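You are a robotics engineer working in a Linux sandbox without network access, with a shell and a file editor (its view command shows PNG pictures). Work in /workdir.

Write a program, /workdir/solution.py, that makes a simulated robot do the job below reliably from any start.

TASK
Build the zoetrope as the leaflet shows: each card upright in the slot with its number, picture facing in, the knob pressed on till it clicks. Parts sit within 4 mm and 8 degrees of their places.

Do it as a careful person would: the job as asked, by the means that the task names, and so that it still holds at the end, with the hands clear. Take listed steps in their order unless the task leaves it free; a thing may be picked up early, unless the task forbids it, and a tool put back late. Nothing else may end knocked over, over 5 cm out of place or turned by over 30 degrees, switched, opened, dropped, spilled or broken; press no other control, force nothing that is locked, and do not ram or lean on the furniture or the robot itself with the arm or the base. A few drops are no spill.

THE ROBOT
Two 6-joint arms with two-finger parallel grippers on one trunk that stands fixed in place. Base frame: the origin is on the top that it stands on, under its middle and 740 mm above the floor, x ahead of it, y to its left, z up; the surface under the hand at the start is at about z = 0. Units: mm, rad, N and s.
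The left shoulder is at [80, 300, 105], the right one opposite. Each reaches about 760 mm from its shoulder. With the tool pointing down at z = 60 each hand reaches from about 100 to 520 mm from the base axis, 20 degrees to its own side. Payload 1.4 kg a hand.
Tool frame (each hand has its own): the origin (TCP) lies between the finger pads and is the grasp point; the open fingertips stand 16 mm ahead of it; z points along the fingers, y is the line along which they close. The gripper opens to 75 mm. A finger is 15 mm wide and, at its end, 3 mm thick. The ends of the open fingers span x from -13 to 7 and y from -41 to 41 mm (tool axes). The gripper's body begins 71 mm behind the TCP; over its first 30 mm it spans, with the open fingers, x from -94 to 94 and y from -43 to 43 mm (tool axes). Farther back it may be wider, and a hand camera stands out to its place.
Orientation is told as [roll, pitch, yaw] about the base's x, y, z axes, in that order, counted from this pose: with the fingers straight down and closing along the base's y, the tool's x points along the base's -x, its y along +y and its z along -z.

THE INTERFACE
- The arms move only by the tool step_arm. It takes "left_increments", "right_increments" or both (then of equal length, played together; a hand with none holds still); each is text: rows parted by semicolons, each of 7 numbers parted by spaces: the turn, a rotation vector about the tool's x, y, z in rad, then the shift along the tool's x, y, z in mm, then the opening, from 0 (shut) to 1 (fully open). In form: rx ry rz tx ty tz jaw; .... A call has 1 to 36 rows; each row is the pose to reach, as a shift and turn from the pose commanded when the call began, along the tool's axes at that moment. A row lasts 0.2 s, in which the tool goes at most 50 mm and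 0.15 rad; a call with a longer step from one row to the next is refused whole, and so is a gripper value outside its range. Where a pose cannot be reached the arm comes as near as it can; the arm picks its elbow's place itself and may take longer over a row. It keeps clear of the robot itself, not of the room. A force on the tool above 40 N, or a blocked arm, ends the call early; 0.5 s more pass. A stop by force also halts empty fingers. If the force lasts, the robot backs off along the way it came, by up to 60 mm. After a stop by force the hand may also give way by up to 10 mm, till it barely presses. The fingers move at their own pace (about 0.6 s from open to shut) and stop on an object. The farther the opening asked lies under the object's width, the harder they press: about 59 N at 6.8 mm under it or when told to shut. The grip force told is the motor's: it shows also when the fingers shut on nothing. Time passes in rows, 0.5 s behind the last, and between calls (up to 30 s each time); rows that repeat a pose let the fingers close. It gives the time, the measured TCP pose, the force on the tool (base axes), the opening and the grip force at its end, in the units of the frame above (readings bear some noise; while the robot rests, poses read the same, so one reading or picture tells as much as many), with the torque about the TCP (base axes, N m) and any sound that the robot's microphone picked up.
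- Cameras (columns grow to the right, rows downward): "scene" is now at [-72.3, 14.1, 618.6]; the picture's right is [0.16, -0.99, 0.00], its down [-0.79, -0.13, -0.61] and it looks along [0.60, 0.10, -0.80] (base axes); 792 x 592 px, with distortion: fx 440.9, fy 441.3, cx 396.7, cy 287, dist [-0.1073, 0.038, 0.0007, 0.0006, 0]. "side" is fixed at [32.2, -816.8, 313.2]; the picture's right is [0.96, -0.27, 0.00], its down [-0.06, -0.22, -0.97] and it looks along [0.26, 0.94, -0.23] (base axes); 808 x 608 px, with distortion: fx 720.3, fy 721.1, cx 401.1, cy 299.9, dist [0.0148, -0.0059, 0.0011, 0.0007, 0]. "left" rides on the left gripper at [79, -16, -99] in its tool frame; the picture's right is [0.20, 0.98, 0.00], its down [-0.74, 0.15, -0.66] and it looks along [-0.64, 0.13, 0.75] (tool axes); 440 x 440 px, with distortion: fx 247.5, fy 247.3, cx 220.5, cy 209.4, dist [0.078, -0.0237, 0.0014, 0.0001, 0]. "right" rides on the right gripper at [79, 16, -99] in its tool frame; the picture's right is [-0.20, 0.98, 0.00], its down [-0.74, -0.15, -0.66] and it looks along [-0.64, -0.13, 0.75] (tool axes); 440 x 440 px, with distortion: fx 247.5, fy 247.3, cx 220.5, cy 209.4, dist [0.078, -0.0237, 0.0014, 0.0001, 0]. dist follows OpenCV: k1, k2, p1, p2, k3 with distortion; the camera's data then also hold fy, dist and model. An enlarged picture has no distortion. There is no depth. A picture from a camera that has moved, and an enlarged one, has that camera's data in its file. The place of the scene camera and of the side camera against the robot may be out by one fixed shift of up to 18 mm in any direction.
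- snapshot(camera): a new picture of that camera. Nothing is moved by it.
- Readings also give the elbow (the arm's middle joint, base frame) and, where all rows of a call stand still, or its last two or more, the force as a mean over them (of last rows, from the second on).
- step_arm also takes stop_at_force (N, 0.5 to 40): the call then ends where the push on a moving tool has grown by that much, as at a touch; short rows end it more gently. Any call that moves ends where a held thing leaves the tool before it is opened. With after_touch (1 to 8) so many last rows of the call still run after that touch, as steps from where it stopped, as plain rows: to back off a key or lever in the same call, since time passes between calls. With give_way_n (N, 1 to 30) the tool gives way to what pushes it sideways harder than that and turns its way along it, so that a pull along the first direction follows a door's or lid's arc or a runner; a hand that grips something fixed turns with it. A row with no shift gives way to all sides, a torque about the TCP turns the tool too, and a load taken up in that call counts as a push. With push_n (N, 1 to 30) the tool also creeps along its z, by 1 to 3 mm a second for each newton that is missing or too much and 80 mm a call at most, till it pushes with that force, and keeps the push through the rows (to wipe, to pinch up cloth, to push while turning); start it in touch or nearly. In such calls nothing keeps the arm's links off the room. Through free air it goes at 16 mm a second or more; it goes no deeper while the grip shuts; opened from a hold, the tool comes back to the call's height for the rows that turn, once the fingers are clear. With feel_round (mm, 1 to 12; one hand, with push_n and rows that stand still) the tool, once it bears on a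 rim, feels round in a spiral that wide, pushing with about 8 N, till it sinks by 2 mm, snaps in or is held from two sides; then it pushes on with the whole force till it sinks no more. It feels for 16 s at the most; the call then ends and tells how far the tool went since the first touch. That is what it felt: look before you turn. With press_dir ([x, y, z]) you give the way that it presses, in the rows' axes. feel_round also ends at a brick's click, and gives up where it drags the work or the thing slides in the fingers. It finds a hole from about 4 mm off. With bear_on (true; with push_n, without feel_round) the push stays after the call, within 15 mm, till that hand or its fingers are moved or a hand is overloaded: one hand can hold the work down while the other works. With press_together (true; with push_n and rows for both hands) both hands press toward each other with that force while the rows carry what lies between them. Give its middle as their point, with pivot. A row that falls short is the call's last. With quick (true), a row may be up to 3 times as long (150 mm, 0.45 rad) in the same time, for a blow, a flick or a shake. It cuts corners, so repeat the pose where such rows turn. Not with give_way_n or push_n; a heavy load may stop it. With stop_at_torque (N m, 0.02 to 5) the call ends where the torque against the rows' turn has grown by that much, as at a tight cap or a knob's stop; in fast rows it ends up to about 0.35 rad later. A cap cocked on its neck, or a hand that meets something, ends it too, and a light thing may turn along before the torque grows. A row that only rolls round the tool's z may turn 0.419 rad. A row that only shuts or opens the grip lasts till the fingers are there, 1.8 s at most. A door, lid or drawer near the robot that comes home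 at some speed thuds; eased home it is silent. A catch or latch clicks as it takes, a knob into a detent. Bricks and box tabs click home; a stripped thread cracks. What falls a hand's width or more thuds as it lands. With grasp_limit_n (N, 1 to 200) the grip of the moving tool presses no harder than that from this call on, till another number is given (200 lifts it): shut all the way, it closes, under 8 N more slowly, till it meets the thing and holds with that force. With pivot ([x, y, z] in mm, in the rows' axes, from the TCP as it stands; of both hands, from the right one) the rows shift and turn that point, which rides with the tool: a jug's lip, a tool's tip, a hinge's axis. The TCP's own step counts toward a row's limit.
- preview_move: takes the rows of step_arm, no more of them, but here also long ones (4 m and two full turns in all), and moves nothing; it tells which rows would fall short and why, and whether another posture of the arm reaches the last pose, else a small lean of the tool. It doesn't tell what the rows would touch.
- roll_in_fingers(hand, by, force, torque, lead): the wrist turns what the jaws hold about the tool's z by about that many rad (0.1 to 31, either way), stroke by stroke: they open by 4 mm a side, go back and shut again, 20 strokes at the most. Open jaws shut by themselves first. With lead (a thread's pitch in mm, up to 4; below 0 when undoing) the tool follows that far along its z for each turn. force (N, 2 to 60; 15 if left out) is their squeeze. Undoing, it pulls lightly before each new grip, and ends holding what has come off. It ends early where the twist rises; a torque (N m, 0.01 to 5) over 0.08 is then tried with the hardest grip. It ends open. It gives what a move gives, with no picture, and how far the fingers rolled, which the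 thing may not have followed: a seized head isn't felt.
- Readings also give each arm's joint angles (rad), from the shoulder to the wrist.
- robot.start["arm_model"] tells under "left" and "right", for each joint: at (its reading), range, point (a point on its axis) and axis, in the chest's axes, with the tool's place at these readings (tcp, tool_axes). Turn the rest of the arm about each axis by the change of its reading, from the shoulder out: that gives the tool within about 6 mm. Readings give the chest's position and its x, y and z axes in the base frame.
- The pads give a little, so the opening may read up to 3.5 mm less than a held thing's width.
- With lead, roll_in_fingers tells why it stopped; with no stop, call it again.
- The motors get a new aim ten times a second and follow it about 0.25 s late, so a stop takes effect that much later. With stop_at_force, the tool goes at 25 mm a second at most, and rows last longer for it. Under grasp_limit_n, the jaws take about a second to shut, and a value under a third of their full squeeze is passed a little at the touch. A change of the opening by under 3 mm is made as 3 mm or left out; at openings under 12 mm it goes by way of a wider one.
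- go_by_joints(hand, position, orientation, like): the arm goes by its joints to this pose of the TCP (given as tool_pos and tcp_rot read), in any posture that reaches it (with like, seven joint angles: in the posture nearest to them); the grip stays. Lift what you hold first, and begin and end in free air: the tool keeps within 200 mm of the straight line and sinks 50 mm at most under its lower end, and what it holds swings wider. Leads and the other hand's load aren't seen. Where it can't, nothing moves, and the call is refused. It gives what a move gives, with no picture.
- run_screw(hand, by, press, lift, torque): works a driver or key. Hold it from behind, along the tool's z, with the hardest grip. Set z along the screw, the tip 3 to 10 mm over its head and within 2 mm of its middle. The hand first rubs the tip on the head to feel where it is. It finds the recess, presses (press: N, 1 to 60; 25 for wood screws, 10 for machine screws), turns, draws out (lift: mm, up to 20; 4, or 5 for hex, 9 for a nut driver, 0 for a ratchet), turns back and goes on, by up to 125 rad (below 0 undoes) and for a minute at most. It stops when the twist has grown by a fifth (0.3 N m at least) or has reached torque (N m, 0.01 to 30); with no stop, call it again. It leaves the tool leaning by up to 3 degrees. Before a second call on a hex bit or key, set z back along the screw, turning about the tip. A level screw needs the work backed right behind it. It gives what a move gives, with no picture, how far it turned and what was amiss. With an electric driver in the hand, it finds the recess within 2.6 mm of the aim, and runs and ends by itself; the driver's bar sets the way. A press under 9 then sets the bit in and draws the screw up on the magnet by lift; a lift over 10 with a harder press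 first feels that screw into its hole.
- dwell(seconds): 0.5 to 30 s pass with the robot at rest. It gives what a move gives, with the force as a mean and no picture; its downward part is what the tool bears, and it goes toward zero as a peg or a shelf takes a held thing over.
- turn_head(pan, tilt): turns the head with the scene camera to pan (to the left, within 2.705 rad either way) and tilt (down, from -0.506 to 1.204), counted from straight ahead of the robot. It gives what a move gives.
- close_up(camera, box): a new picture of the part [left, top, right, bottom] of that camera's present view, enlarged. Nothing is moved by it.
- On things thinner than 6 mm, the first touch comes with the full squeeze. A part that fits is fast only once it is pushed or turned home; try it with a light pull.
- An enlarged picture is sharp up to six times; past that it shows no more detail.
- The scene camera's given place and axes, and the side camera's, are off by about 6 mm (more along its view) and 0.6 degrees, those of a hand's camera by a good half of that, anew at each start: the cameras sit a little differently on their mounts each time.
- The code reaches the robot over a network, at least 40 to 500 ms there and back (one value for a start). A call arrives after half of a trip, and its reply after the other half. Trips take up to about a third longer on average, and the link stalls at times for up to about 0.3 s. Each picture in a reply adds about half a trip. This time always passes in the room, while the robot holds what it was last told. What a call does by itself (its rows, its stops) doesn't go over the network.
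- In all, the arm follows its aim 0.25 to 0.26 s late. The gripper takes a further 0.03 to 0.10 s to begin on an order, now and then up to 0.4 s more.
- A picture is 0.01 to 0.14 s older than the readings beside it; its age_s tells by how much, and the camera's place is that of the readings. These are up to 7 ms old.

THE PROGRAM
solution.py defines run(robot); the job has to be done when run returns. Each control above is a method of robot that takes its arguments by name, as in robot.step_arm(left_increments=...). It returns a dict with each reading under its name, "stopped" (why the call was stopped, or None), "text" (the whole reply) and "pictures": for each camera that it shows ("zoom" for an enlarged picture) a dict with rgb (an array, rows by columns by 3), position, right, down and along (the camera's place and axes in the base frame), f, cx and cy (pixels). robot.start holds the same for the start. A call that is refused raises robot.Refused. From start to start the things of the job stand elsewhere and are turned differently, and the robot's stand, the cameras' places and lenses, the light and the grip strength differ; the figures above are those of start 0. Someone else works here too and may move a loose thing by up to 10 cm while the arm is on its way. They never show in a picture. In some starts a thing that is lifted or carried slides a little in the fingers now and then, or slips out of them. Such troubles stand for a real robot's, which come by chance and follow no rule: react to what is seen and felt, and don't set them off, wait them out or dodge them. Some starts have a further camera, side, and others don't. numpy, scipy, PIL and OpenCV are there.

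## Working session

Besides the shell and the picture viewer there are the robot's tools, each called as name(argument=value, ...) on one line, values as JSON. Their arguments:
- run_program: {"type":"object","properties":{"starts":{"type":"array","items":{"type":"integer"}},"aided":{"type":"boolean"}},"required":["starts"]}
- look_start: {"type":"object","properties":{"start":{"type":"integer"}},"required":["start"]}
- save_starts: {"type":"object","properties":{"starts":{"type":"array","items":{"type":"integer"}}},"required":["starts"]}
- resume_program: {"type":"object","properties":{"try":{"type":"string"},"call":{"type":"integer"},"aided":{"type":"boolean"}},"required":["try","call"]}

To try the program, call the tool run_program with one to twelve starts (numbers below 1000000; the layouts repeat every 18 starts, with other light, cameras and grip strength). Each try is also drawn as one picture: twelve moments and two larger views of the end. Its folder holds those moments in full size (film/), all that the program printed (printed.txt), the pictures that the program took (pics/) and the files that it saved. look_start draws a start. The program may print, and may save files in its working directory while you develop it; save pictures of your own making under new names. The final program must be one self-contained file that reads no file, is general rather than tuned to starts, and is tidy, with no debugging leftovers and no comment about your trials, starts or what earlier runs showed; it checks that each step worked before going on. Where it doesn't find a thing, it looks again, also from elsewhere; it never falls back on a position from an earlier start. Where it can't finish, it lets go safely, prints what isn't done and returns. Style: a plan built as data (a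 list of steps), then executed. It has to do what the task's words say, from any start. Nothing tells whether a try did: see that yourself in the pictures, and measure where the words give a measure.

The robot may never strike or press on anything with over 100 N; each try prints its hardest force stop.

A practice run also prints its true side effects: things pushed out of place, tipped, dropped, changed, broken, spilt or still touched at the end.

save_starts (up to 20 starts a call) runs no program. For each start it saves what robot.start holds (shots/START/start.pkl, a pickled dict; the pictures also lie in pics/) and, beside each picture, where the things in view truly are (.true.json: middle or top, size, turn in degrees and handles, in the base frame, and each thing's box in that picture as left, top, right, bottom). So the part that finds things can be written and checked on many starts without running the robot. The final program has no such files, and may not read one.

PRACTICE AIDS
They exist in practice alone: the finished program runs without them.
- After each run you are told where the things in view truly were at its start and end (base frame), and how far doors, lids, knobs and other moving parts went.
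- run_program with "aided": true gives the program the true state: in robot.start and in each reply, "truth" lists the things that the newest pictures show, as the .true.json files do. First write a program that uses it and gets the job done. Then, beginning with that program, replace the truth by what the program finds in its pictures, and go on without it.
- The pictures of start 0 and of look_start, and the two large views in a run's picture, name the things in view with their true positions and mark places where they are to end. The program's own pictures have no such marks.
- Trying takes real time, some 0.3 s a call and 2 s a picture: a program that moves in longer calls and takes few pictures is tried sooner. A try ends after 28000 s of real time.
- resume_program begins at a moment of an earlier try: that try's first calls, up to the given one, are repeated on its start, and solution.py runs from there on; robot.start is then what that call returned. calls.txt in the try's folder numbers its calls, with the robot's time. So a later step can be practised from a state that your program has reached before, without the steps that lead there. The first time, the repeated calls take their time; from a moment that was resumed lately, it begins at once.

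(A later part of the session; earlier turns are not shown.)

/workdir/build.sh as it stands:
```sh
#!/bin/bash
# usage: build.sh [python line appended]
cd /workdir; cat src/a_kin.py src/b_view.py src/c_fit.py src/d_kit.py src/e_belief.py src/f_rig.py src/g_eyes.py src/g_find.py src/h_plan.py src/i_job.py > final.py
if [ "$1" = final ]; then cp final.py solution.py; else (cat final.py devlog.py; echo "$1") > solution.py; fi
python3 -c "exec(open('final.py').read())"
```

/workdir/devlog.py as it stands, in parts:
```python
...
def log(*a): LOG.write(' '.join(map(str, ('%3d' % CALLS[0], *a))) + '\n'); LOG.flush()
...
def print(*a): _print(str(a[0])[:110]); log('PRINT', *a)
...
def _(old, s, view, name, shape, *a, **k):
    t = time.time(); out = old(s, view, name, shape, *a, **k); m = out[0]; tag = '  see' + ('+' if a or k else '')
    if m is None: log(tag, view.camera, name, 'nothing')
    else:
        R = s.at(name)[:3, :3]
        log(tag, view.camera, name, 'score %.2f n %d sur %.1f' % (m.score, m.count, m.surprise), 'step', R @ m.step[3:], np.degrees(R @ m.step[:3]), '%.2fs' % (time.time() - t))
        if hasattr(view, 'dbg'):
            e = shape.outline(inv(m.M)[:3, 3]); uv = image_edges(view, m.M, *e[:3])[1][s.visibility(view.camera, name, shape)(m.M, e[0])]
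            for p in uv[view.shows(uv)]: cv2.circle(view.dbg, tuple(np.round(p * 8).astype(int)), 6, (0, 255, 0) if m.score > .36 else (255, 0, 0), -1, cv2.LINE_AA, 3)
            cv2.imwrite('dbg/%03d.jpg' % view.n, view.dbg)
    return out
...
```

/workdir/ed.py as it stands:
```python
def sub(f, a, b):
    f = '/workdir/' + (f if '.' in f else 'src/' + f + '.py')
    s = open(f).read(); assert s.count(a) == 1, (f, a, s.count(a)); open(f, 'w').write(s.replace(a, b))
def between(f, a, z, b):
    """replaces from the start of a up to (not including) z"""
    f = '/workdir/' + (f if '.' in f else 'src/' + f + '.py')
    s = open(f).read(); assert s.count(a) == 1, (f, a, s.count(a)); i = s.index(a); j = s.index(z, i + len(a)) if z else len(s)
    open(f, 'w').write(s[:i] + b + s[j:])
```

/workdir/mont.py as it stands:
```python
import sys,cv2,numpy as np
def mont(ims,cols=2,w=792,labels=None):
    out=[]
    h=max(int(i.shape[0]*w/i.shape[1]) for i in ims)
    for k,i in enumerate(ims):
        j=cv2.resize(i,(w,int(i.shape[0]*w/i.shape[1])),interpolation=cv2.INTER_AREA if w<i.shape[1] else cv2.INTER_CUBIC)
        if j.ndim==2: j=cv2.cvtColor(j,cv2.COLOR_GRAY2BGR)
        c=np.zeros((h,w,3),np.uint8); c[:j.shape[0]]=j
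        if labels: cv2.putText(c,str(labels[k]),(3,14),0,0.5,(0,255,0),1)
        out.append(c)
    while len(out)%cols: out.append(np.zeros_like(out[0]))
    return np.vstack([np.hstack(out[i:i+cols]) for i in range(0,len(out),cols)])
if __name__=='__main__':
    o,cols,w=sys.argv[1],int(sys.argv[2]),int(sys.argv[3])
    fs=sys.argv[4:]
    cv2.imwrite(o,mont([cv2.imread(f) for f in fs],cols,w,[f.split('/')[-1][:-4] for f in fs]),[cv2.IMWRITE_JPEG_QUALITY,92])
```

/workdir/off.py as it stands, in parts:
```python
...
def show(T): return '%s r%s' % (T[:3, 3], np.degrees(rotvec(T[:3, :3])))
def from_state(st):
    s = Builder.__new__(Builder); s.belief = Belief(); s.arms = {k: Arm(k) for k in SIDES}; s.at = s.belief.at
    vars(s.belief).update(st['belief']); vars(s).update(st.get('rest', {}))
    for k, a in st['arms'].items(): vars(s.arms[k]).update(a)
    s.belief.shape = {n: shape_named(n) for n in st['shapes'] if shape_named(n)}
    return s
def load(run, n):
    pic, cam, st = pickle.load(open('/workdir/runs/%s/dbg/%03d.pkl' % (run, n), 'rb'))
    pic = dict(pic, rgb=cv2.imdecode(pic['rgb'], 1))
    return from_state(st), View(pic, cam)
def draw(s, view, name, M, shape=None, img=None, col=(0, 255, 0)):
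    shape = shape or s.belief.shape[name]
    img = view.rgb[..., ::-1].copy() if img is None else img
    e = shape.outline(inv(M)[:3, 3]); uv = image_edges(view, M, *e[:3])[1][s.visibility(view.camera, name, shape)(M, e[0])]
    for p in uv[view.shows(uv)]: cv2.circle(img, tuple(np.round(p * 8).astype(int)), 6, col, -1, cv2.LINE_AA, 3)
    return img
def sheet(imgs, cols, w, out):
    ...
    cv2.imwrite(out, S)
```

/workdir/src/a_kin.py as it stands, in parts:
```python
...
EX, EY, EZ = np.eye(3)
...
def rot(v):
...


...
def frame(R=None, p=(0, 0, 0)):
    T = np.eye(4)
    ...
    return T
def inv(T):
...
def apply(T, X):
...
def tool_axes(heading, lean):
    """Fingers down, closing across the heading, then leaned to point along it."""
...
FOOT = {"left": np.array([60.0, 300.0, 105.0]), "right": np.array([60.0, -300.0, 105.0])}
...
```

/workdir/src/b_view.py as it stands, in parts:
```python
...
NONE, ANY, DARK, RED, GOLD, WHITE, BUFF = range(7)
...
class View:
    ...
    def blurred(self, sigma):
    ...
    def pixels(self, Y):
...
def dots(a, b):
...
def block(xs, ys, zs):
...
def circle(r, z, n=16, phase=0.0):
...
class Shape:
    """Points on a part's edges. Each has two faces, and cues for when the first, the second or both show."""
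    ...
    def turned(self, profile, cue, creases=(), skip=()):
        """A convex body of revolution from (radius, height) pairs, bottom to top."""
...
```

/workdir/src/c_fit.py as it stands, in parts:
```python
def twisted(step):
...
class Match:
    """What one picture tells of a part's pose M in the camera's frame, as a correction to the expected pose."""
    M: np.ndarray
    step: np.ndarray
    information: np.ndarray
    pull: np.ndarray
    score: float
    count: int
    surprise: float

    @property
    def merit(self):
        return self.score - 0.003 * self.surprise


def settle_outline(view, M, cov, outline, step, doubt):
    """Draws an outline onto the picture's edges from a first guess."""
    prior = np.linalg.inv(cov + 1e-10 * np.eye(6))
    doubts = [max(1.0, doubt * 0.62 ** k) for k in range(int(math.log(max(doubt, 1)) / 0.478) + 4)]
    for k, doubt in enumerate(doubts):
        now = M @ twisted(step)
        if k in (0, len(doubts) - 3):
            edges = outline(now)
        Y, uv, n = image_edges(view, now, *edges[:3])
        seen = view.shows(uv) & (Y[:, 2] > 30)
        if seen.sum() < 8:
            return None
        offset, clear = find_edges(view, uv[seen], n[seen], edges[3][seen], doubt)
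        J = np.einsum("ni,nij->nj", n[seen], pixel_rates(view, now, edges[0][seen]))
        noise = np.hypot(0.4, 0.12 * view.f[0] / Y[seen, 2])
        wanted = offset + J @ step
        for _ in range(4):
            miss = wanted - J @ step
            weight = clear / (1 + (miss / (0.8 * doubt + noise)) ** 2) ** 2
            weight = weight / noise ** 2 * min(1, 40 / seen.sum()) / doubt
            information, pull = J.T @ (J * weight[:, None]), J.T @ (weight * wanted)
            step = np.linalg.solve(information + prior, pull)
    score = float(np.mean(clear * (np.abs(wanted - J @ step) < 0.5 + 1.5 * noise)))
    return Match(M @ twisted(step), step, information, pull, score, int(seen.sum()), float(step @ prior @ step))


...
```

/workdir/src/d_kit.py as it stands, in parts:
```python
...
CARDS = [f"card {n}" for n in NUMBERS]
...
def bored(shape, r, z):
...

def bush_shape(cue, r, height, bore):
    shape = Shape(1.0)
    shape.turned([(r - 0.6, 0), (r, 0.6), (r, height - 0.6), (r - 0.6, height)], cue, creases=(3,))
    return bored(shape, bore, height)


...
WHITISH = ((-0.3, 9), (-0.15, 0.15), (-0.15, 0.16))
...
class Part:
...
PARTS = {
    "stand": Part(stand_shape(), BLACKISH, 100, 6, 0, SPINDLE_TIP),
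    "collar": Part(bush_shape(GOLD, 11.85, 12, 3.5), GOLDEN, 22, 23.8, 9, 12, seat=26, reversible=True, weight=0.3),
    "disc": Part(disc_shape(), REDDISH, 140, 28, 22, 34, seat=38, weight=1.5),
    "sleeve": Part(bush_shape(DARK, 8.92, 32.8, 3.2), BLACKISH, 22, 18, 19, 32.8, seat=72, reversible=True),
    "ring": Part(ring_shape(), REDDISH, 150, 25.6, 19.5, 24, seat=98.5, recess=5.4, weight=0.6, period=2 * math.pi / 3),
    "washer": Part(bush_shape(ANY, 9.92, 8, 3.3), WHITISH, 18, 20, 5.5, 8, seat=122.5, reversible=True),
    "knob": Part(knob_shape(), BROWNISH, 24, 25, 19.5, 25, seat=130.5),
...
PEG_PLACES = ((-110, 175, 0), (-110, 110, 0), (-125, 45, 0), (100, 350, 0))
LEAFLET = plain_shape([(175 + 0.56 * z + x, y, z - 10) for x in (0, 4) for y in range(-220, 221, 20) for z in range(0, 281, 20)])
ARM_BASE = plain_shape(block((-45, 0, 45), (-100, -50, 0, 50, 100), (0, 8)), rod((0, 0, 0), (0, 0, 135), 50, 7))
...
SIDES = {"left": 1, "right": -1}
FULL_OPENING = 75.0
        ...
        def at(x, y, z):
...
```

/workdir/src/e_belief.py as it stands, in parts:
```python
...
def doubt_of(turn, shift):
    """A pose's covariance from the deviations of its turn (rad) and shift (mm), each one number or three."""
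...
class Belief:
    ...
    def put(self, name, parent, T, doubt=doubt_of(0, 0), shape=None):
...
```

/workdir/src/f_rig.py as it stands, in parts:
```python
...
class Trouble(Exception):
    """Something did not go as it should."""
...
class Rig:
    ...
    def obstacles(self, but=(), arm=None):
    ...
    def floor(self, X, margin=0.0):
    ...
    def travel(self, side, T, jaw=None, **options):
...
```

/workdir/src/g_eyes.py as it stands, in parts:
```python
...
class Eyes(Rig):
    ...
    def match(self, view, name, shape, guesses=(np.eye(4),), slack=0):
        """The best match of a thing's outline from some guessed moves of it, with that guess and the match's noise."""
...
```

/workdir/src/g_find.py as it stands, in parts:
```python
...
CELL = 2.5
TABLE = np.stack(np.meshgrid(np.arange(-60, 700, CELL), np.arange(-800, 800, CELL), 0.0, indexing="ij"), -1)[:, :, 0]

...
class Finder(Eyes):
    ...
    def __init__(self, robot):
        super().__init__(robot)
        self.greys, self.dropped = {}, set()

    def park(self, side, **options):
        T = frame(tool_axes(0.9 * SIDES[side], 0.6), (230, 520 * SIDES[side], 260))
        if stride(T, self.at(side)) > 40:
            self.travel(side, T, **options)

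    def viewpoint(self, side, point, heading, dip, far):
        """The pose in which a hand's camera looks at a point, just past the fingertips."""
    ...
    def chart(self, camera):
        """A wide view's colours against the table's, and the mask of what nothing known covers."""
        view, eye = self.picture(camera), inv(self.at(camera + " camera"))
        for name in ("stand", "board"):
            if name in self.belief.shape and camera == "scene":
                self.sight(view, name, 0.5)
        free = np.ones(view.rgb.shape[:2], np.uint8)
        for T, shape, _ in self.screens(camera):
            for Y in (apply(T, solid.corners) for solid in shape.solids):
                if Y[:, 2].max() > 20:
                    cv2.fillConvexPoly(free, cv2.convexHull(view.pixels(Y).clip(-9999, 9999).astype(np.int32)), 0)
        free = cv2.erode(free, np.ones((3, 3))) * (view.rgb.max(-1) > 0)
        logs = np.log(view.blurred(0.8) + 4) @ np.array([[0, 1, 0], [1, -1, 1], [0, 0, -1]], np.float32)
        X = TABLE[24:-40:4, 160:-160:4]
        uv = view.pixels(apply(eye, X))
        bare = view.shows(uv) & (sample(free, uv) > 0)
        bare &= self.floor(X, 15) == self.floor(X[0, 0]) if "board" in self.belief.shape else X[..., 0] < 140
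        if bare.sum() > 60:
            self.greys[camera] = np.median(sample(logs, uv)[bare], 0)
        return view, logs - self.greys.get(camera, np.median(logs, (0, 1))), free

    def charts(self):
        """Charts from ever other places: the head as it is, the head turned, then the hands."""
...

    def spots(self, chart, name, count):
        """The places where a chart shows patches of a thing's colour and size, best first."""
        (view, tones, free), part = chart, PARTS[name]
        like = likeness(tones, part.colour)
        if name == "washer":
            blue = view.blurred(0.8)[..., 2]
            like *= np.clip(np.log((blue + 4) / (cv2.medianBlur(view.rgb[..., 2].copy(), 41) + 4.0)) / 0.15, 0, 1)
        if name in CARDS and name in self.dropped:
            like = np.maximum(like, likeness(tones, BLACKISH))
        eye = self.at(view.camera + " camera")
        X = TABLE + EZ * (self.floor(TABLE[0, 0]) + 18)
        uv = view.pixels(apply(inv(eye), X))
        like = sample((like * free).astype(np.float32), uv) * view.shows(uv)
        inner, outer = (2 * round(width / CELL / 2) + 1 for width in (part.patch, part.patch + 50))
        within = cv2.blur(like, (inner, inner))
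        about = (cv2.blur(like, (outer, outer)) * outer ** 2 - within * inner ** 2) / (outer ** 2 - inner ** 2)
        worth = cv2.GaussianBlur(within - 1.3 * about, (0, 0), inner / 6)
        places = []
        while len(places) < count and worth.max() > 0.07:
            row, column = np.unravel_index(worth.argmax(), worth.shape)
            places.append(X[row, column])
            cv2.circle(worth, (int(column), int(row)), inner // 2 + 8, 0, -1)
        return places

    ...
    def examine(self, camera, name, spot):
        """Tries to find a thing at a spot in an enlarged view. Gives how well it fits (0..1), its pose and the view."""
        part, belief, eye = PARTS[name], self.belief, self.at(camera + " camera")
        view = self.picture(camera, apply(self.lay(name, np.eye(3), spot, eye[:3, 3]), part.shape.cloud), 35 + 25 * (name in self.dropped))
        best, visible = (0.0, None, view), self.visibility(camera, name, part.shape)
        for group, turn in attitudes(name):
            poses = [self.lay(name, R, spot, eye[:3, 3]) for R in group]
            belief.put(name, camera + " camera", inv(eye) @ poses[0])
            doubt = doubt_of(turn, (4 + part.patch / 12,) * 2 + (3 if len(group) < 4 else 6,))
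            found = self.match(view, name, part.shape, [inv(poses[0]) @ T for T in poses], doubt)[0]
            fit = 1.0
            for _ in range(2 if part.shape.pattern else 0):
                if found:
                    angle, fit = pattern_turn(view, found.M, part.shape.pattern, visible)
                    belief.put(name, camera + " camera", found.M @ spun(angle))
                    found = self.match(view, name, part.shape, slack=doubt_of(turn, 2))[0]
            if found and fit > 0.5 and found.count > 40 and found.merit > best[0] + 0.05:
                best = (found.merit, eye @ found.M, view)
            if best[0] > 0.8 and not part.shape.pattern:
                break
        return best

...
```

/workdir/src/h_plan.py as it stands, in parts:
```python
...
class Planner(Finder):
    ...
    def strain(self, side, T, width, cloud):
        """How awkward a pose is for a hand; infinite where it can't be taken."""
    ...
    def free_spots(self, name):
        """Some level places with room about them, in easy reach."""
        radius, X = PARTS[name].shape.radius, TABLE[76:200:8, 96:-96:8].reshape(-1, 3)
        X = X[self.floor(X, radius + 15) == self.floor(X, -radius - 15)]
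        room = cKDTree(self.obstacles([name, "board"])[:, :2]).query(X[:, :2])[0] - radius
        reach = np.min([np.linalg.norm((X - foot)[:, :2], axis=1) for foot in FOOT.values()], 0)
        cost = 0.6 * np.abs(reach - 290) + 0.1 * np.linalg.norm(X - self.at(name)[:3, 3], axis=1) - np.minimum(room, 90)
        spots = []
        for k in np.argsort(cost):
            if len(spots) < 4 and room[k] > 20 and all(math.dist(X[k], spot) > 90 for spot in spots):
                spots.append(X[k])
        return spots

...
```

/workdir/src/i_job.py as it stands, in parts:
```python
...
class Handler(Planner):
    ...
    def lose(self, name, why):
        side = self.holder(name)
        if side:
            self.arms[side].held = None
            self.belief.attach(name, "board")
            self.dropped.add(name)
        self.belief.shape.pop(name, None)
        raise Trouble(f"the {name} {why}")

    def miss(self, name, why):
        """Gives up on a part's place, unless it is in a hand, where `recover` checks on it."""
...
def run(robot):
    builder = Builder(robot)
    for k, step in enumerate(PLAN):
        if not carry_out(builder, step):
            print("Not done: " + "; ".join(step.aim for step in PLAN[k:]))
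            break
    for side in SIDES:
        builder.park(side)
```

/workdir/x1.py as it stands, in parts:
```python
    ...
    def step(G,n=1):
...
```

```bash
cd /workdir && grep -h "washer" runs/013_start[124]/log.txt | cut -c1-120; sed -n '/SAVED 1/,/PRINT/p' runs/013_start6/log.txt | cut -c1-100 | head -48; python3 mont.py v/m.png 4 400 runs/013_start1/dbg/03[04-8].jpg runs/013_start2/dbg/0{29,35}.jpg runs/013_start4/dbg/0{29,33,34,35,36,37}.jpg runs/013_start6/dbg/014.jpg
```

```text
 34   see+ scene washer score 0.12 n 156 sur 0.3 step [-2.3  1.6 -0.3] [ 0.2 -0.2  0. ] 0.02s
 34   see+ scene washer score 0.67 n 124 sur 1.0 step [ 1.3 -1.4  3.5] [ 7.8  3.  -4.3] 0.29s
 35   see+ scene washer score 0.07 n 110 sur 3.6 step [-8.6 -3.4 -2.7] [-0.1  0.   0. ] 0.03s
 35   see+ scene washer score 0.59 n 123 sur 8.2 step [-1.1 -6.1 12.7] [ 0.2 31.9 -0.1] 0.32s
 36   see+ scene washer score 0.13 n 156 sur 0.3 step [-2.1 -1.1 -0.7] [-0.1 -0.4 -0.1] 0.02s
 36   see+ scene washer score 0.68 n 124 sur 1.1 step [1.4 2.  3.7] [-7.7  3.3  4.2] 0.30s
 37   see+ scene washer score 0.12 n 156 sur 16.9 step [19.2 -8.1  4.8] [-0.1  0.3  0. ] 0.02s
 37   see+ scene washer score 0.29 n 73 sur 18.1 step [ 8.5  2.7 22.9] [  5.1 -14.4  -2.8] 0.33s
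 38   see+ scene washer score 0.71 n 156 sur 4.2 step [-11.   -4.1   8.9] [ 0.4 -1.3  0. ] 0.02s
 38   see+ scene washer score 0.82 n 156 sur 8.2 step [ 4.9 -8.4  4.8] [  5.9 -29.6  -3.2] 0.26s
 38   see scene washer score 0.84 n 156 sur 0.4 step [-3.2  3.1  0.3] [-0.2 -0.2  0.4] 0.02s
 38 FOUND washer [248.6  96.2  22.7] tilt 7 yaw -61
 35   see+ scene washer score 0.20 n 142 sur 8.5 step [-14.8 -10.9  -0.2] [-0.4  0.1  0. ] 0.03s
 35   see+ scene washer score 0.83 n 124 sur 14.5 step [-17.9  35.4  23.6] [10.5 -9.6 -5.7] 0.36s
 35   see scene washer score 0.86 n 123 sur 1.4 step [-12.4  -4.8   4.6] [-0.2 -0.  -0.2] 0.02s
 35 FOUND washer [550.5 318.3  35.4] tilt 81 yaw 114
 33   see+ scene washer score 0.13 n 156 sur 0.9 step [ 3.9 -2.8 -0.8] [ 0.2 -0.3  0.1] 0.02s
 33   see+ scene washer score 0.68 n 124 sur 2.7 step [4.3 4.  6.6] [ 6.9  2.8 -3.8] 0.28s
 34   see+ scene washer score 0.05 n 109 sur 5.9 step [ 0.9 12.8  2.1] [-0.  0. -0.] 0.02s
 34   see+ scene washer score 0.17 n 75 sur 18.7 step [-5.6 10.2 21.9] [-6.4  0.2  3.5] 0.30s
 35   see+ scene washer score 0.11 n 156 sur 9.5 step [15.3  2.1  4.4] [ 0.   0.1 -0. ] 0.02s
 35   see+ scene washer score 0.41 n 24 sur 17.9 step [ 12.7 -17.5   8. ] [12.2  2.2 -6.7] 0.30s
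 36   see+ scene washer score 0.13 n 156 sur 0.7 step [4.3 0.6 2. ] [ 0.  -0.3 -0. ] 0.02s
 36   see+ scene washer score 0.68 n 123 sur 3.6 step [ 1.6 -4.4  2.7] [18.   3.4 -9.8] 0.31s
 37   see+ scene washer score 0.09 n 46 sur 8.6 step [ -6.4 -14.2   2.2] [0.2 0.3 0. ] 0.02s
 37   see+ scene washer score 0.56 n 53 sur 6.1 step [-0.8 -8.2  1.8] [ 18.6  12.9 -10.2] 0.17s
 37   see scene washer score 0.67 n 123 sur 0.0 step [0.3 0.1 1. ] [-0. -0. -0.] 0.02s
 37   see+ scene washer score 0.68 n 124 sur 3.4 step [19.   2.9 -4.2] [-0. -0.  0.] 0.02s
 37 FOUND washer [-55.9 -37.7   9.7] tilt 93 yaw -70
 13 SAVED 1 real 14 sim 14 cpu 1
 14   see scene stand score 0.85 n 408 sur 1.1 step [ 0.8 -0.1 -0.4] [-0.1 -0.1 -0. ] 0.04s
 14   see scene board score 0.78 n 236 sur 13.0 step [ 1.6  0.1 -0.3] [ 0.   0.5 -0.1] 0.02s
 15   see+ scene card 1 score 0.83 n 188 sur 1.5 step [ 3.9 -4.9 -3.8] [ 0.  -0.   0.2] 0.05s
 16   see+ scene card 1 score 0.83 n 188 sur 1.5 step [ 4.  -4.2 -3.8] [ 0.1 -0.   0.2] 0.05s
 17   see+ scene card 1 score 0.76 n 188 sur 1.3 step [ 3.4 -5.3 -3.1] [ 0.1 -0.1  0.2] 0.05s
 17   see+ scene card 1 score 0.27 n 167 sur 2.2 step [-4.5 -3.2 -3.5] [3.1 1.7 7.1] 0.48s
 18   see+ scene card 1 score 0.71 n 188 sur 0.9 step [ 2.3 -5.3 -2. ] [ 0.1 -0.2  0.1] 0.08s
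 18   see+ scene card 1 score 0.33 n 130 sur 13.5 step [17.9 -8.2  9.2] [1.7 1.4 1.1] 0.46s
 19   see+ scene card 1 score 0.83 n 137 sur 0.6 step [ 2.4 -4.  -1.3] [-0.  -0.2 -0.2] 0.03s
 20   see+ scene card 1 score 0.81 n 188 sur 1.6 step [ 4.7 -3.7 -4. ] [ 0.  -0.1  0.1] 0.05s
 21   see+ scene card 1 score 0.76 n 188 sur 1.7 step [ 3.6 -6.9 -2.7] [ 0.  -0.3  0.1] 0.05s
 21   see+ scene card 1 score 0.25 n 188 sur 11.8 step [ 10.6   0.6 -13. ] [  1.5  -5.5 -17. ] 0.42s
 22   see+ scene card 1 score 0.78 n 188 sur 1.4 step [ 4.2 -4.1 -3.4] [ 0.1 -0.2  0.1] 0.09s
 22   see+ scene card 1 score 0.31 n 130 sur 12.6 step [13.1 -6.3 14.1] [ 0.1  3.5 -7. ] 0.46s
 23   see+ scene card 1 score 0.84 n 188 sur 1.7 step [ 2.7 -6.1 -3.2] [-0.2 -0.5  0.2] 0.05s
 24   see+ scene card 1 score 0.83 n 188 sur 1.4 step [ 3.2 -3.3 -3.8] [-0.1 -0.5  0.1] 0.05s
 25   see scene stand score 0.85 n 408 sur 0.7 step [ 0.6 -0.1 -0.3] [-0.1 -0.1 -0. ] 0.04s
 25   see scene board score 0.78 n 234 sur 5.8 step [ 0.8  0.  -0.1] [ 0.   0.4 -0. ] 0.02s
 28   see scene stand score 0.83 n 406 sur 2.6 step [-1.4 -3.  -1. ] [ 0.2 -0.2 -0.2] 0.08s
 28   see scene board score 0.82 n 220 sur 5.4 step [ 1.1  0.3 -1. ] [0.2 0.4 0.1] 0.05s
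 29   see+ scene card 1 score 0.12 n 18 sur 20.4 step [ 14.4 -18.2  -5.5] [ 0.2  1.3 -9.9] 0.03s
 29   see+ scene card 1 score 0.32 n 105 sur 0.3 step [-2.5 -0.4 -0.7] [ 1.5 -0.2  0.1] 0.48s
 30   see+ scene card 1 score 0.53 n 45 sur 17.4 step [ 14.  -11.5  -2.3] [  0.3   4.1 -14.8] 0.04s
 30   see+ scene card 1 score 0.32 n 52 sur 0.2 step [-0.2 -1.3  1.2] [-0.2 -1.2 -1.7] 0.36s
 31   see+ scene card 1 score 0.07 n 45 sur 6.4 step [-8.3 10.9  2.1] [-0.1 -0.8 -6. ] 0.05s
 31   see+ scene card 1 score 0.46 n 46 sur 9.3 step [-4.7 -8.3 -3.1] [ -6.9  -1.5 -23.3] 0.32s
 32   see+ scene card 1 score 0.84 n 188 sur 1.8 step [ 4.4 -6.5 -3. ] [-0.1 -0.5  0.2] 0.05s
 33   see+ scene card 1 score 0.02 n 130 sur 2.4 step [-1.6  7.6  2.3] [-0.  -0.4  1.6] 0.04s
 33   see+ scene card 1 score 0.35 n 119 sur 1.1 step [-4.1  3.   2.6] [-2.   0.1  0.4] 0.36s
 34   see+ scene card 1 score 0.03 n 188 sur 2.8 step [0.2 8.3 2.3] [-0.   0.1 -5.7] 0.06s
 34   see+ scene card 1 score 0.43 n 95 sur 0.1 step [ 1.4 -1.5 -0.1] [ 0.2 -0.7 -0.3] 0.33s
 35   see+ scene card 1 score 0.02 n 188 sur 4.5 step [-2.2 11.4  2.1] [-0.   0.3  1.5] 0.06s
 35   see+ scene card 1 score 0.39 n 167 sur 25.2 step [-2.1  4.6 -0.7] [-22.7  -1.5   0.8] 0.36s
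 36   see+ scene card 1 score 0.02 n 188 sur 4.6 step [ 0.  11.6  2.3] [-0.  -0.1  3.3] 0.05s
 36   see+ scene card 1 score 0.39 n 167 sur 23.6 step [-2.7  4.5 -1. ] [-21.9  -1.6   0.8] 0.35s
 37   see+ scene card 1 score 0.11 n 188 sur 12.3 step [-16.   -2.6  -5.8] [ 0.  -1.6  0.1] 0.06s
 37   see+ scene card 1 score 0.46 n 130 sur 1.6 step [ 5.1 -3.4 -3.3] [-1.4 -1.6  1.8] 0.32s
 40   see scene stand score 0.85 n 405 sur 1.3 step [-0.9 -2.3 -1.9] [-0.4  0.1  0. ] 0.05s
 40   see scene board score 0.86 n 115 sur 6.2 step [ 2.7 -0.5 -3. ] [-0.2  0.4 -0. ] 0.02s
 43   see scene stand score 0.84 n 407 sur 0.4 step [-0.7  0.4 -0.3] [ 0.1 -0.1 -0.1] 0.05s
 43   see scene board score 0.77 n 233 sur 2.9 step [-0.3  0.3  0.7] [0.  0.4 0. ] 0.02s
 43 PRINT find and read the cards: the left arm can't reach
```

View /workdir/v/m.png

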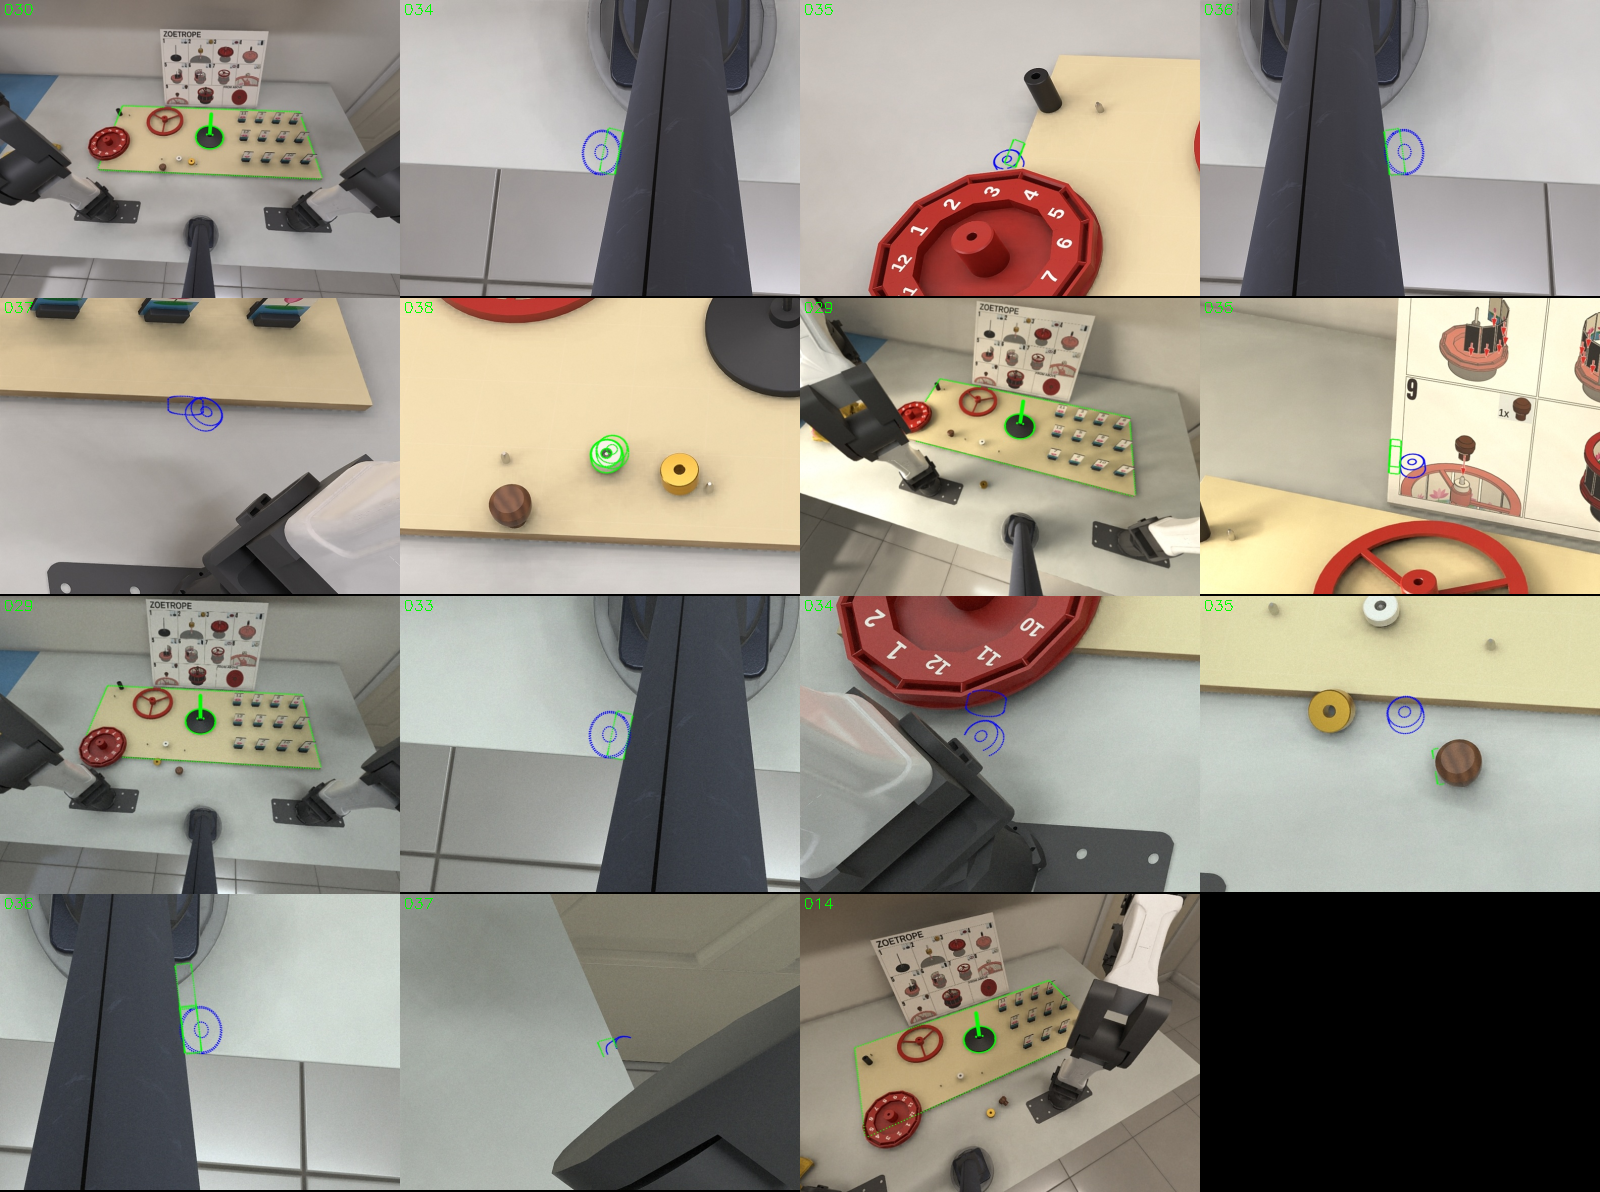

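```bash
cd /workdir && python3 - <<'EOF'
from ed import *
sub('c_fit', '''    score: float
    count: int
''', '''    score: float            # the share of the outline that lies on edges
    closure: float          # the same, with each side of the outline counting alike and a missing one dearly
    count: int
''')
sub('c_fit', '''    score = float(np.mean(clear * (np.abs(wanted - J @ step) < 0.5 + 1.5 * noise)))
    return Match(M @ twisted(step), step, information, pull, score, int(seen.sum()), float(step @ prior @ step))
''', '''    hit = clear * (np.abs(wanted - J @ step) < 0.5 + 1.5 * noise)
    sides = np.maximum(n[seen] @ circle(1, 0, 8)[:, :2].T, 0) ** 8
    closure = np.exp(np.average(np.log(hit @ sides / (sides.sum(0) + 1e-9) + 0.1), weights=np.minimum(sides.sum(0), 3))) - 0.1
    return Match(M @ twisted(step), step, information, pull, hit.mean(), closure, len(hit), step @ prior @ step)
''')
sub('devlog.py', "'score %.2f n %d sur %.1f' % (m.score, m.count", "'score %.2f/%.2f n %d sur %.1f' % (m.score, m.closure, m.count")
EOF
./build.sh; cat > t16.py <<'EOF'
from off import *
import off
s, v = load('013_start1', 38)
s.picture = lambda *a, **k: v
old = off.settle_outline
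def so(*a):
    m = old(*a)
    if m and m.score > .6: print('  %.2f %.2f' % (m.score, m.closure), m.count, show(s.at('scene camera') @ m.M), a[-1])
    return m
off.settle_outline = so
r = s.examine('scene', 'washer', np.array([252, 97, 18.]))
img = draw(s, v, 'washer', inv(s.at('scene camera')) @ r[1], PARTS['washer'].shape)
cv2.imwrite('v/m.png', cv2.resize(np.hstack([v.rgb[240:380, 340:480, ::-1], img[240:380, 340:480]]), None, fx=3, fy=3))
EOF
python3 t16.py
```

```text
  0.71 0.69 156 [248.4  96.5  18.8] r[ 0.4 -1.3  0. ] 1.5
  0.84 0.84 156 [248.6  94.9  17. ] r[   8.1   -2.1 -121.1] 1.97280046377105
  0.72 0.69 73 [267.3 101.1 -12.2] r[-8.9 99.5  8.9] 3.033507134974314
  0.65 0.59 75 [245.6  92.8  28.1] r[-81.8 104.   32.5] 4.976331297609639
```

View /workdir/v/m.png

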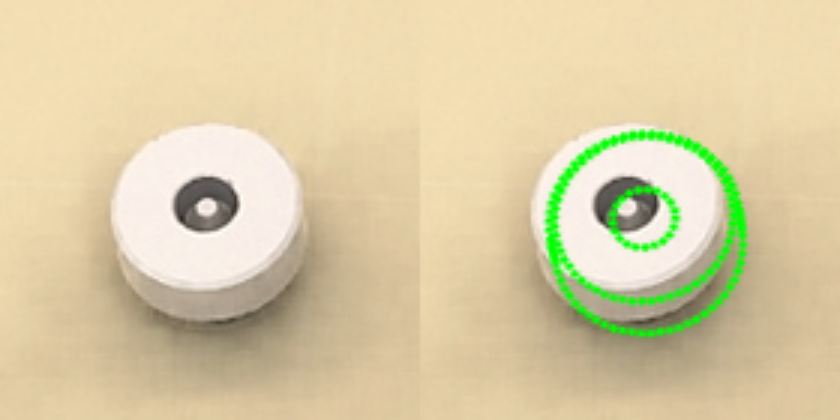

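```bash
cd /workdir && cat >> t16.py <<'EOF'
E = s.at('scene camera'); np.set_printoptions(precision=4); print(E[:3,:3] @ E[:3,:3].T); print(r[0], show(r[1]))
for n in ('mast','head','scene camera'): R = s.belief.place[n][:3,:3]; print(n, abs(R@R.T-np.eye(3)).max())
import scipy; print(scipy.__version__)
EOF
python3 t16.py
```

```text
  0.71 0.69 156 [248.4  96.5  18.8] r[ 0.4 -1.3  0. ] 1.5
  0.84 0.84 156 [248.6  94.9  17. ] r[   8.1   -2.1 -121.1] 1.97280046377105
  0.72 0.69 73 [267.3 101.1 -12.2] r[-8.9 99.5  8.9] 3.033507134974314
  0.65 0.59 75 [245.6  92.8  28.1] r[-81.8 104.   32.5] 4.976331297609639
[[ 1.  0. -0.]
 [ 0.  1.  0.]
 [-0.  0.  1.]]
0.8224355000723728 [248.5631  94.8989  16.9998] r[   8.0577   -2.1018 -121.0672]
mast 0.0
head 4.440892098500626e-16
scene camera 8.881784197001252e-16
1.16.1
```

```bash
cd /workdir && python3 - <<'EOF'
from ed import *
sub('c_fit', '''        noise = np.hypot(0.4,''', '''        J = np.hstack([J[:, :3] @ rot(-step[:3] / 2), J[:, 3:] @ rot(-step[:3])])
        noise = np.hypot(0.4,''')
EOF
./build.sh; python3 t16.py | head -8
```

```text
  0.71 0.69 156 [248.4  96.5  18.8] r[ 0.4 -1.3  0. ] 1.5
  0.61 0.60 156 [232.7  92.6  45.4] r[ 0.7  0.9 -0.2] 3.4081611876631586
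  0.83 0.83 156 [248.6  96.5  19.2] r[-2.1 -6.4 61.2] 3.1904928616339725
  0.82 0.82 156 [248.9  96.6  18.8] r[ -5.8  -5.7 121.6] 2.4312799813552775
  0.84 0.84 156 [248.9  96.7  18.7] r[  10.     4.2 -178.7] 1.9089223694467388
  0.83 0.83 156 [248.7  96.6  19.1] r[   7.9   -2.3 -121.2] 1.97280046377105
  0.74 0.72 74 [266.5 101.7 -12.8] r[-8.8 99.6  8.7] 3.033507134974314
  0.72 0.70 75 [264.3 100.8  -8.9] r[-15.1  97.9  11.4] 3.038029871118697
```

View /workdir/v/m.png

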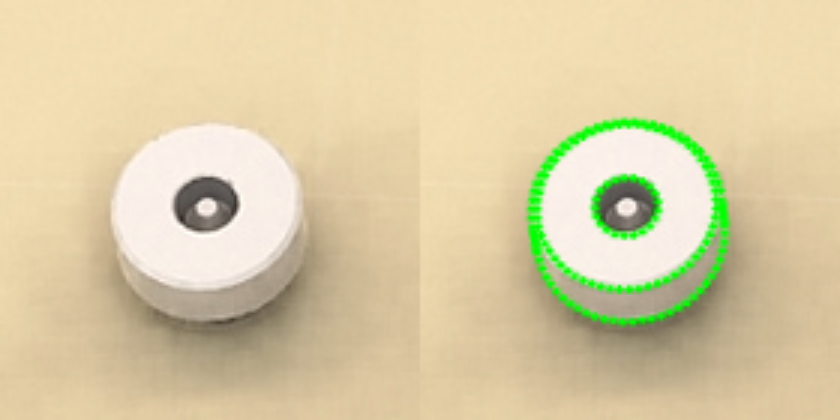

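```bash
cd /workdir && cat > t16.py <<'EOF'
from off import *
views = [load('010_start0', n) for n in (301, 303, 306)] + [load('011_start0', n) for n in (301, 311)]
s, v = load('013_start1', 38); s.belief.put('washer', 'scene camera', inv(s.at('scene camera')) @ frame(None, (248.6, 96.5, 18.8)), doubt_of(0.005, 3)); views.append((s, v))
def mk(r, h, ct, cb, bore, cr):
    shape = Shape(1.0); shape.turned([(r - cb, 0), (r, cb), (r, h - ct), (r - ct, h)], ANY, creases=cr); return bored(shape, bore, h)
def ev(p, cr):
    sh = mk(*p, cr); return np.array([(lambda m: m.merit if m else 0)(s.match(v, 'washer', sh)[0]) for s, v in views])
np.set_printoptions(precision=2)
for cr in ((3,), (2,)):
    p = np.array([9.92, 8, .6, .6, 3.3]); best = ev(p, cr); print(cr, best)
    for d in (.3, .3, .15, .15, .07):
        for k in (1, 2, 3, 4):
            for sg in (-1, 1):
                q = p.copy(); q[k] += sg * d
                if q.min() < .1: continue
                e = ev(q, cr)
                if e.mean() > best.mean(): p, best = q, e
    print(cr, p, best)
EOF
python3 t16.py
```

```text
(3,) [0.85 0.77 0.77 0.84 0.79 0.71]
(3,) [9.92 7.77 0.53 0.53 3.3 ] [0.85 0.79 0.78 0.85 0.8  0.74]
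(2,) [0.83 0.76 0.8  0.83 0.8  0.9 ]
(2,) [9.92 7.78 0.6  0.67 3.3 ] [0.83 0.78 0.84 0.84 0.82 0.9 ]
```

```bash
cd /workdir && cat > t16.py <<'EOF'
from off import *
import re
for name, cue, r, h, b in (('collar', GOLD, 11.85, 12, 3.5), ('sleeve', DARK, 8.92, 32.8, 3.2)):
    views = []
    for run in ('008_start0', '009_start0', '013_start1', '013_start2', '013_start4'):
        for l in open(f'runs/{run}/log.txt'):
            m = re.match(r'\s*(\d+)\s+see (\w+) %s score (0\.[5-9])' % name, l)
            if m:
                try: s, v = load(run, int(m[1]))
                except Exception: continue
                if run.startswith('013'): s = from_state(pickle.load(open(f'runs/{run}/state_3.pkl', 'rb')))
                views.append((s, v))
    for cr in ((3,), (2,)):
      for hh in (h, h - .2):
        shape = Shape(1.0); shape.turned([(r - .6, 0), (r, .6), (r, hh - .6), (r - .6, hh)], cue, creases=cr); bored(shape, b, hh)
        e = np.array([(lambda m: m.merit if m else 0)(s.match(v, name, shape)[0]) for s, v in views]); np.set_printoptions(precision=2); print(name, cr, hh, '%.3f' % e.mean(), e)
EOF
python3 t16.py
```

```text
collar (3,) 12 0.807 [0.9  0.9  0.88 0.8  0.89 0.92 0.53 0.83 0.91 0.88 0.91 0.95 0.87 0.87 0.8  0.81 0.87 0.   0.82]
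collar (3,) 11.8 0.798 [0.9  0.9  0.87 0.86 0.87 0.91 0.52 0.84 0.9  0.87 0.91 0.92 0.76 0.84 0.79 0.8  0.87 0.   0.82]
collar (2,) 12 0.763 [0.84 0.83 0.89 0.76 0.83 0.89 0.47 0.8  0.88 0.85 0.88 0.92 0.81 0.83 0.59 0.79 0.74 0.   0.9 ]
collar (2,) 11.8 0.762 [0.84 0.79 0.87 0.82 0.82 0.89 0.45 0.81 0.87 0.83 0.86 0.88 0.69 0.8  0.64 0.84 0.87 0.   0.9 ]
sleeve (3,) 32.8 0.839 [0.9  0.9  0.86 0.95 0.98 0.82 0.86 0.88 0.97 0.88 0.96 0.9  0.98 0.91 0.92 0.94 0.66 0.71 0.76 0.73 0.72 0.75 0.69 0.66 0.65 0.81 0.74 0.91 0.9  0.87]
sleeve (3,) 32.599999999999994 0.835 [0.9  0.89 0.85 0.95 0.97 0.81 0.86 0.88 0.97 0.88 0.96 0.9  0.98 0.92 0.92 0.89 0.66 0.71 0.75 0.72 0.72 0.74 0.69 0.64 0.65 0.81 0.74 0.91 0.9  0.87]
sleeve (2,) 32.8 0.817 [0.93 0.93 0.88 0.9  0.87 0.72 0.87 0.8  0.97 0.79 0.96 0.82 0.98 0.8  0.92 0.73 0.72 0.76 0.76 0.77 0.73 0.66 0.69 0.67 0.64 0.72 0.73 0.94 0.92 0.9 ]
sleeve (2,) 32.599999999999994 0.812 [0.93 0.93 0.87 0.91 0.85 0.72 0.87 0.79 0.97 0.78 0.96 0.81 0.98 0.8  0.92 0.72 0.71 0.75 0.75 0.75 0.73 0.64 0.71 0.67 0.63 0.72 0.73 0.94 0.92 0.9 ]
```

```bash
cd /workdir && python3 - <<'EOF'
from ed import *
sub('d_kit', 'def bush_shape(cue, r, height, bore):', 'def bush_shape(cue, r, height, bore, crease=3):')
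sub('d_kit', 'cue, creases=(3,))', 'cue, creases=(crease,))')
sub('d_kit', 'bush_shape(ANY, 9.92, 8, 3.3), WHITISH, 18, 20, 5.5, 8,', 'bush_shape(ANY, 9.92, 7.8, 3.3, 2), WHITISH, 18, 20, 5.5, 7.8,')
sub('d_kit', 'for y in range(-220, 221, 20)', 'for y in range(-240, 241, 20)')
sub('g_find', 'np.arange(-60, 700, CELL)', 'np.arange(-20, 700, CELL)')
sub('g_find', 'TABLE[24:-40:4, 160:-160:4]', 'TABLE[8:-40:4, 160:-160:4]')
sub('h_plan', 'TABLE[76:200:8, 96:-96:8].reshape(-1, 3)\n', 'apply(self.at("board"), block(range(-240, 160, 20), range(-400, 401, 20), [0]))\n')
sub('h_plan', 'X = X[self.floor(X, radius + 15) == self.floor(X, -radius - 15)]', 'X = X[self.floor(X, radius + 15) == self.floor(X, -radius - 15)] * (1, 1, 0)')
sub('g_find', 'T = frame(tool_axes(0.9 * SIDES[side], 0.6), (230, 520 * SIDES[side], 260))', 'T = frame(tool_axes(1.35 * SIDES[side], 0.6), (120, 560 * SIDES[side], 260))')
sub('g_find', 'self.greys, self.dropped = {}, set()', 'self.greys, self.last_seen, self.dropped = {}, {}, set()')
between('g_find', '''        for side in SIDES:
            for turn, reach in''', '    def spots', '''        for side in SIDES:
            for turn, reach in ((-1.2, 300), (-0.6, 420), (0, 400), (0.6, 350)):
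                point, cloud = FOOT[side] * (1, 1, 0) + rot(EZ * turn * SIDES[side])[:, 0] * reach, self.obstacles()
                poses = [self.viewpoint(side, point, turn * SIDES[side], dip, far) for dip in (0.55, 0.7, 0.85) for far in (380, 450, 520)]
                with suppress(Trouble):
                    self.travel(side, min(poses, key=lambda T: self.strain(side, T, FULL_OPENING, cloud) + max(170 - T[2, 3], 0)), FULL_OPENING)
                    yield self.chart(side)
            self.park(side)

''')
between('g_find', '''            blue = view.blurred(0.8)[..., 2]
''', '        if name in CARDS and', '''            like *= np.clip(cv2.morphologyEx(tones[..., 0] - tones[..., 2], cv2.MORPH_TOPHAT, np.ones((19, 19))) / 0.2, 0, 1)
''')
sub('g_find', '''        places = []
''', '''        if name in self.last_seen or "board" in self.belief.shape:
            near = self.last_seen.get(name, apply(self.at("board"), (-100, 0, 0)))
            worth *= 0.5 + 0.5 / (1 + dots(X - near, X - near) / 250 ** 2)
        places = []
''')
sub('g_find', 'worth.max() > 0.07', 'worth.max() > 0.04')
sub('g_find', '''            if found and fit > 0.5 and found.count > 40 and found.merit > best[0] + 0.05:
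                best = (found.merit, eye @ found.M, view)
''', '''            if found and fit > 0.5 and found.count > 40 and min(found.merit, found.closure) > best[0] + 0.05:
                best = (min(found.merit, found.closure), eye @ found.M, view)
''')
sub('i_job', '''        self.belief.shape.pop(name, None)
        raise Trouble(f"the {name} {why}")
''', '''        self.belief.shape.pop(name, None)
        self.last_seen[name] = self.at(name)[:3, 3]
        raise Trouble(f"the {name} {why}")
''')
EOF
./build.sh; cat > t16.py <<'EOF'
from off import *
imgs = []
for run, n in (('013_start1', 30), ('013_start2', 29), ('013_start4', 29), ('013_start6', 14)):
    s, v = load(run, n); s.last_seen = {}; s.picture = lambda *a, **k: v
    ch = s.chart('scene'); B = inv(s.at('board'))
    for name in ('washer', 'collar', 'knob', 'sleeve'):
        print(run, name, *[apply(B, p)[:2].round() for p in s.spots(ch, name, 5)])
    uv = v.pixels(apply(inv(s.at('scene camera')) @ s.at('board'), (-110, 110, 14))).round().astype(int)
    np.set_printoptions(precision=2); print(ch[1][uv[1], uv[0] - 4], ch[1][uv[1] - 3, uv[0]], ch[1][uv[1], uv[0] - 14]); np.set_printoptions(precision=0)
    imgs.append((v.rgb[..., ::-1] * (0.4 + 0.6 * ch[2][..., None])).astype(np.uint8))
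sheet(imgs, 2, 700, 'v/m.png')
s.travel = lambda side, T, *a: print(side, T[:3, 3], s.strain(side, T, 75, s.obstacles()))
s.park = s.face = lambda *a: None
list(s.charts())
EOF
python3 t16.py
```

```text
013_start1 washer [-192. -355.] [-104.  113.] [-195. -265.] [-190.  383.] [-180. -382.]
013_start1 collar [-119.   66.]
013_start1 knob [-147.  165.]
013_start1 sleeve [110. 396.] [-331.   -3.] [-331.   45.] [-284. -538.] [-361.   52.]
[0.24 0.04 0.06] [0.22 0.04 0.08] [0.12 0.07 0.2 ]
013_start2 washer [-183.  305.] [-106.  115.] [-195.  278.] [335. 297.] [290. 285.]
013_start2 collar [-256.   58.] [-252.  683.] [-235.  708.] [-108.  225.]
013_start2 knob [-103.  233.]
013_start2 sleeve [105. 383.] [-331.  -57.] [-331. -104.] [-358. -117.] [-383.  -52.]
[0.36 0.02 0.02] [0.3  0.03 0.05] [0.26 0.08 0.2 ]
013_start4 washer [-181.   56.] [-106.  113.] [-196. -306.] [ 325. -795.] [-202. -391.]
013_start4 collar [-176.  129.]
013_start4 knob [-204.   54.]
013_start4 sleeve [156. 342.] [-332.  -53.] [-332.   -5.] [-362.    0.] [-362.  -55.]
[0.25 0.04 0.04] [0.23 0.04 0.05] [0.15 0.07 0.2 ]
013_start6 washer [ -83. -153.] [ -83. -228.] [-193.  -98.] [ 122. -230.] [  22. -150.]
013_start6 collar [-255.   75.] [-168.  532.]
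013_start6 knob [-240.   27.] [-150.  350.] [102. 140.] [102. 240.] [140. 207.]
013_start6 sleeve [-288. -323.] [ 80. 362.] [  85. -273.] [ -13. -133.] [-105. -130.]
[0.17 0.02 0.01] [0.18 0.02 0.02] [0.11 0.08 0.2 ]
left [ 98. 236. 124.] inf
left [177. 234. 160.] 2.737080724214366
left [254. 312. 156.] 1.8058683053940077
left [172. 391. 156.] 3.0939368370136346
right [  98. -237.  119.] inf
right [ 177. -236.  156.] 3.433009948765664
right [ 253. -313.  152.] 1.702801236335004
right [ 170. -391.  152.] 2.908748820728613
```

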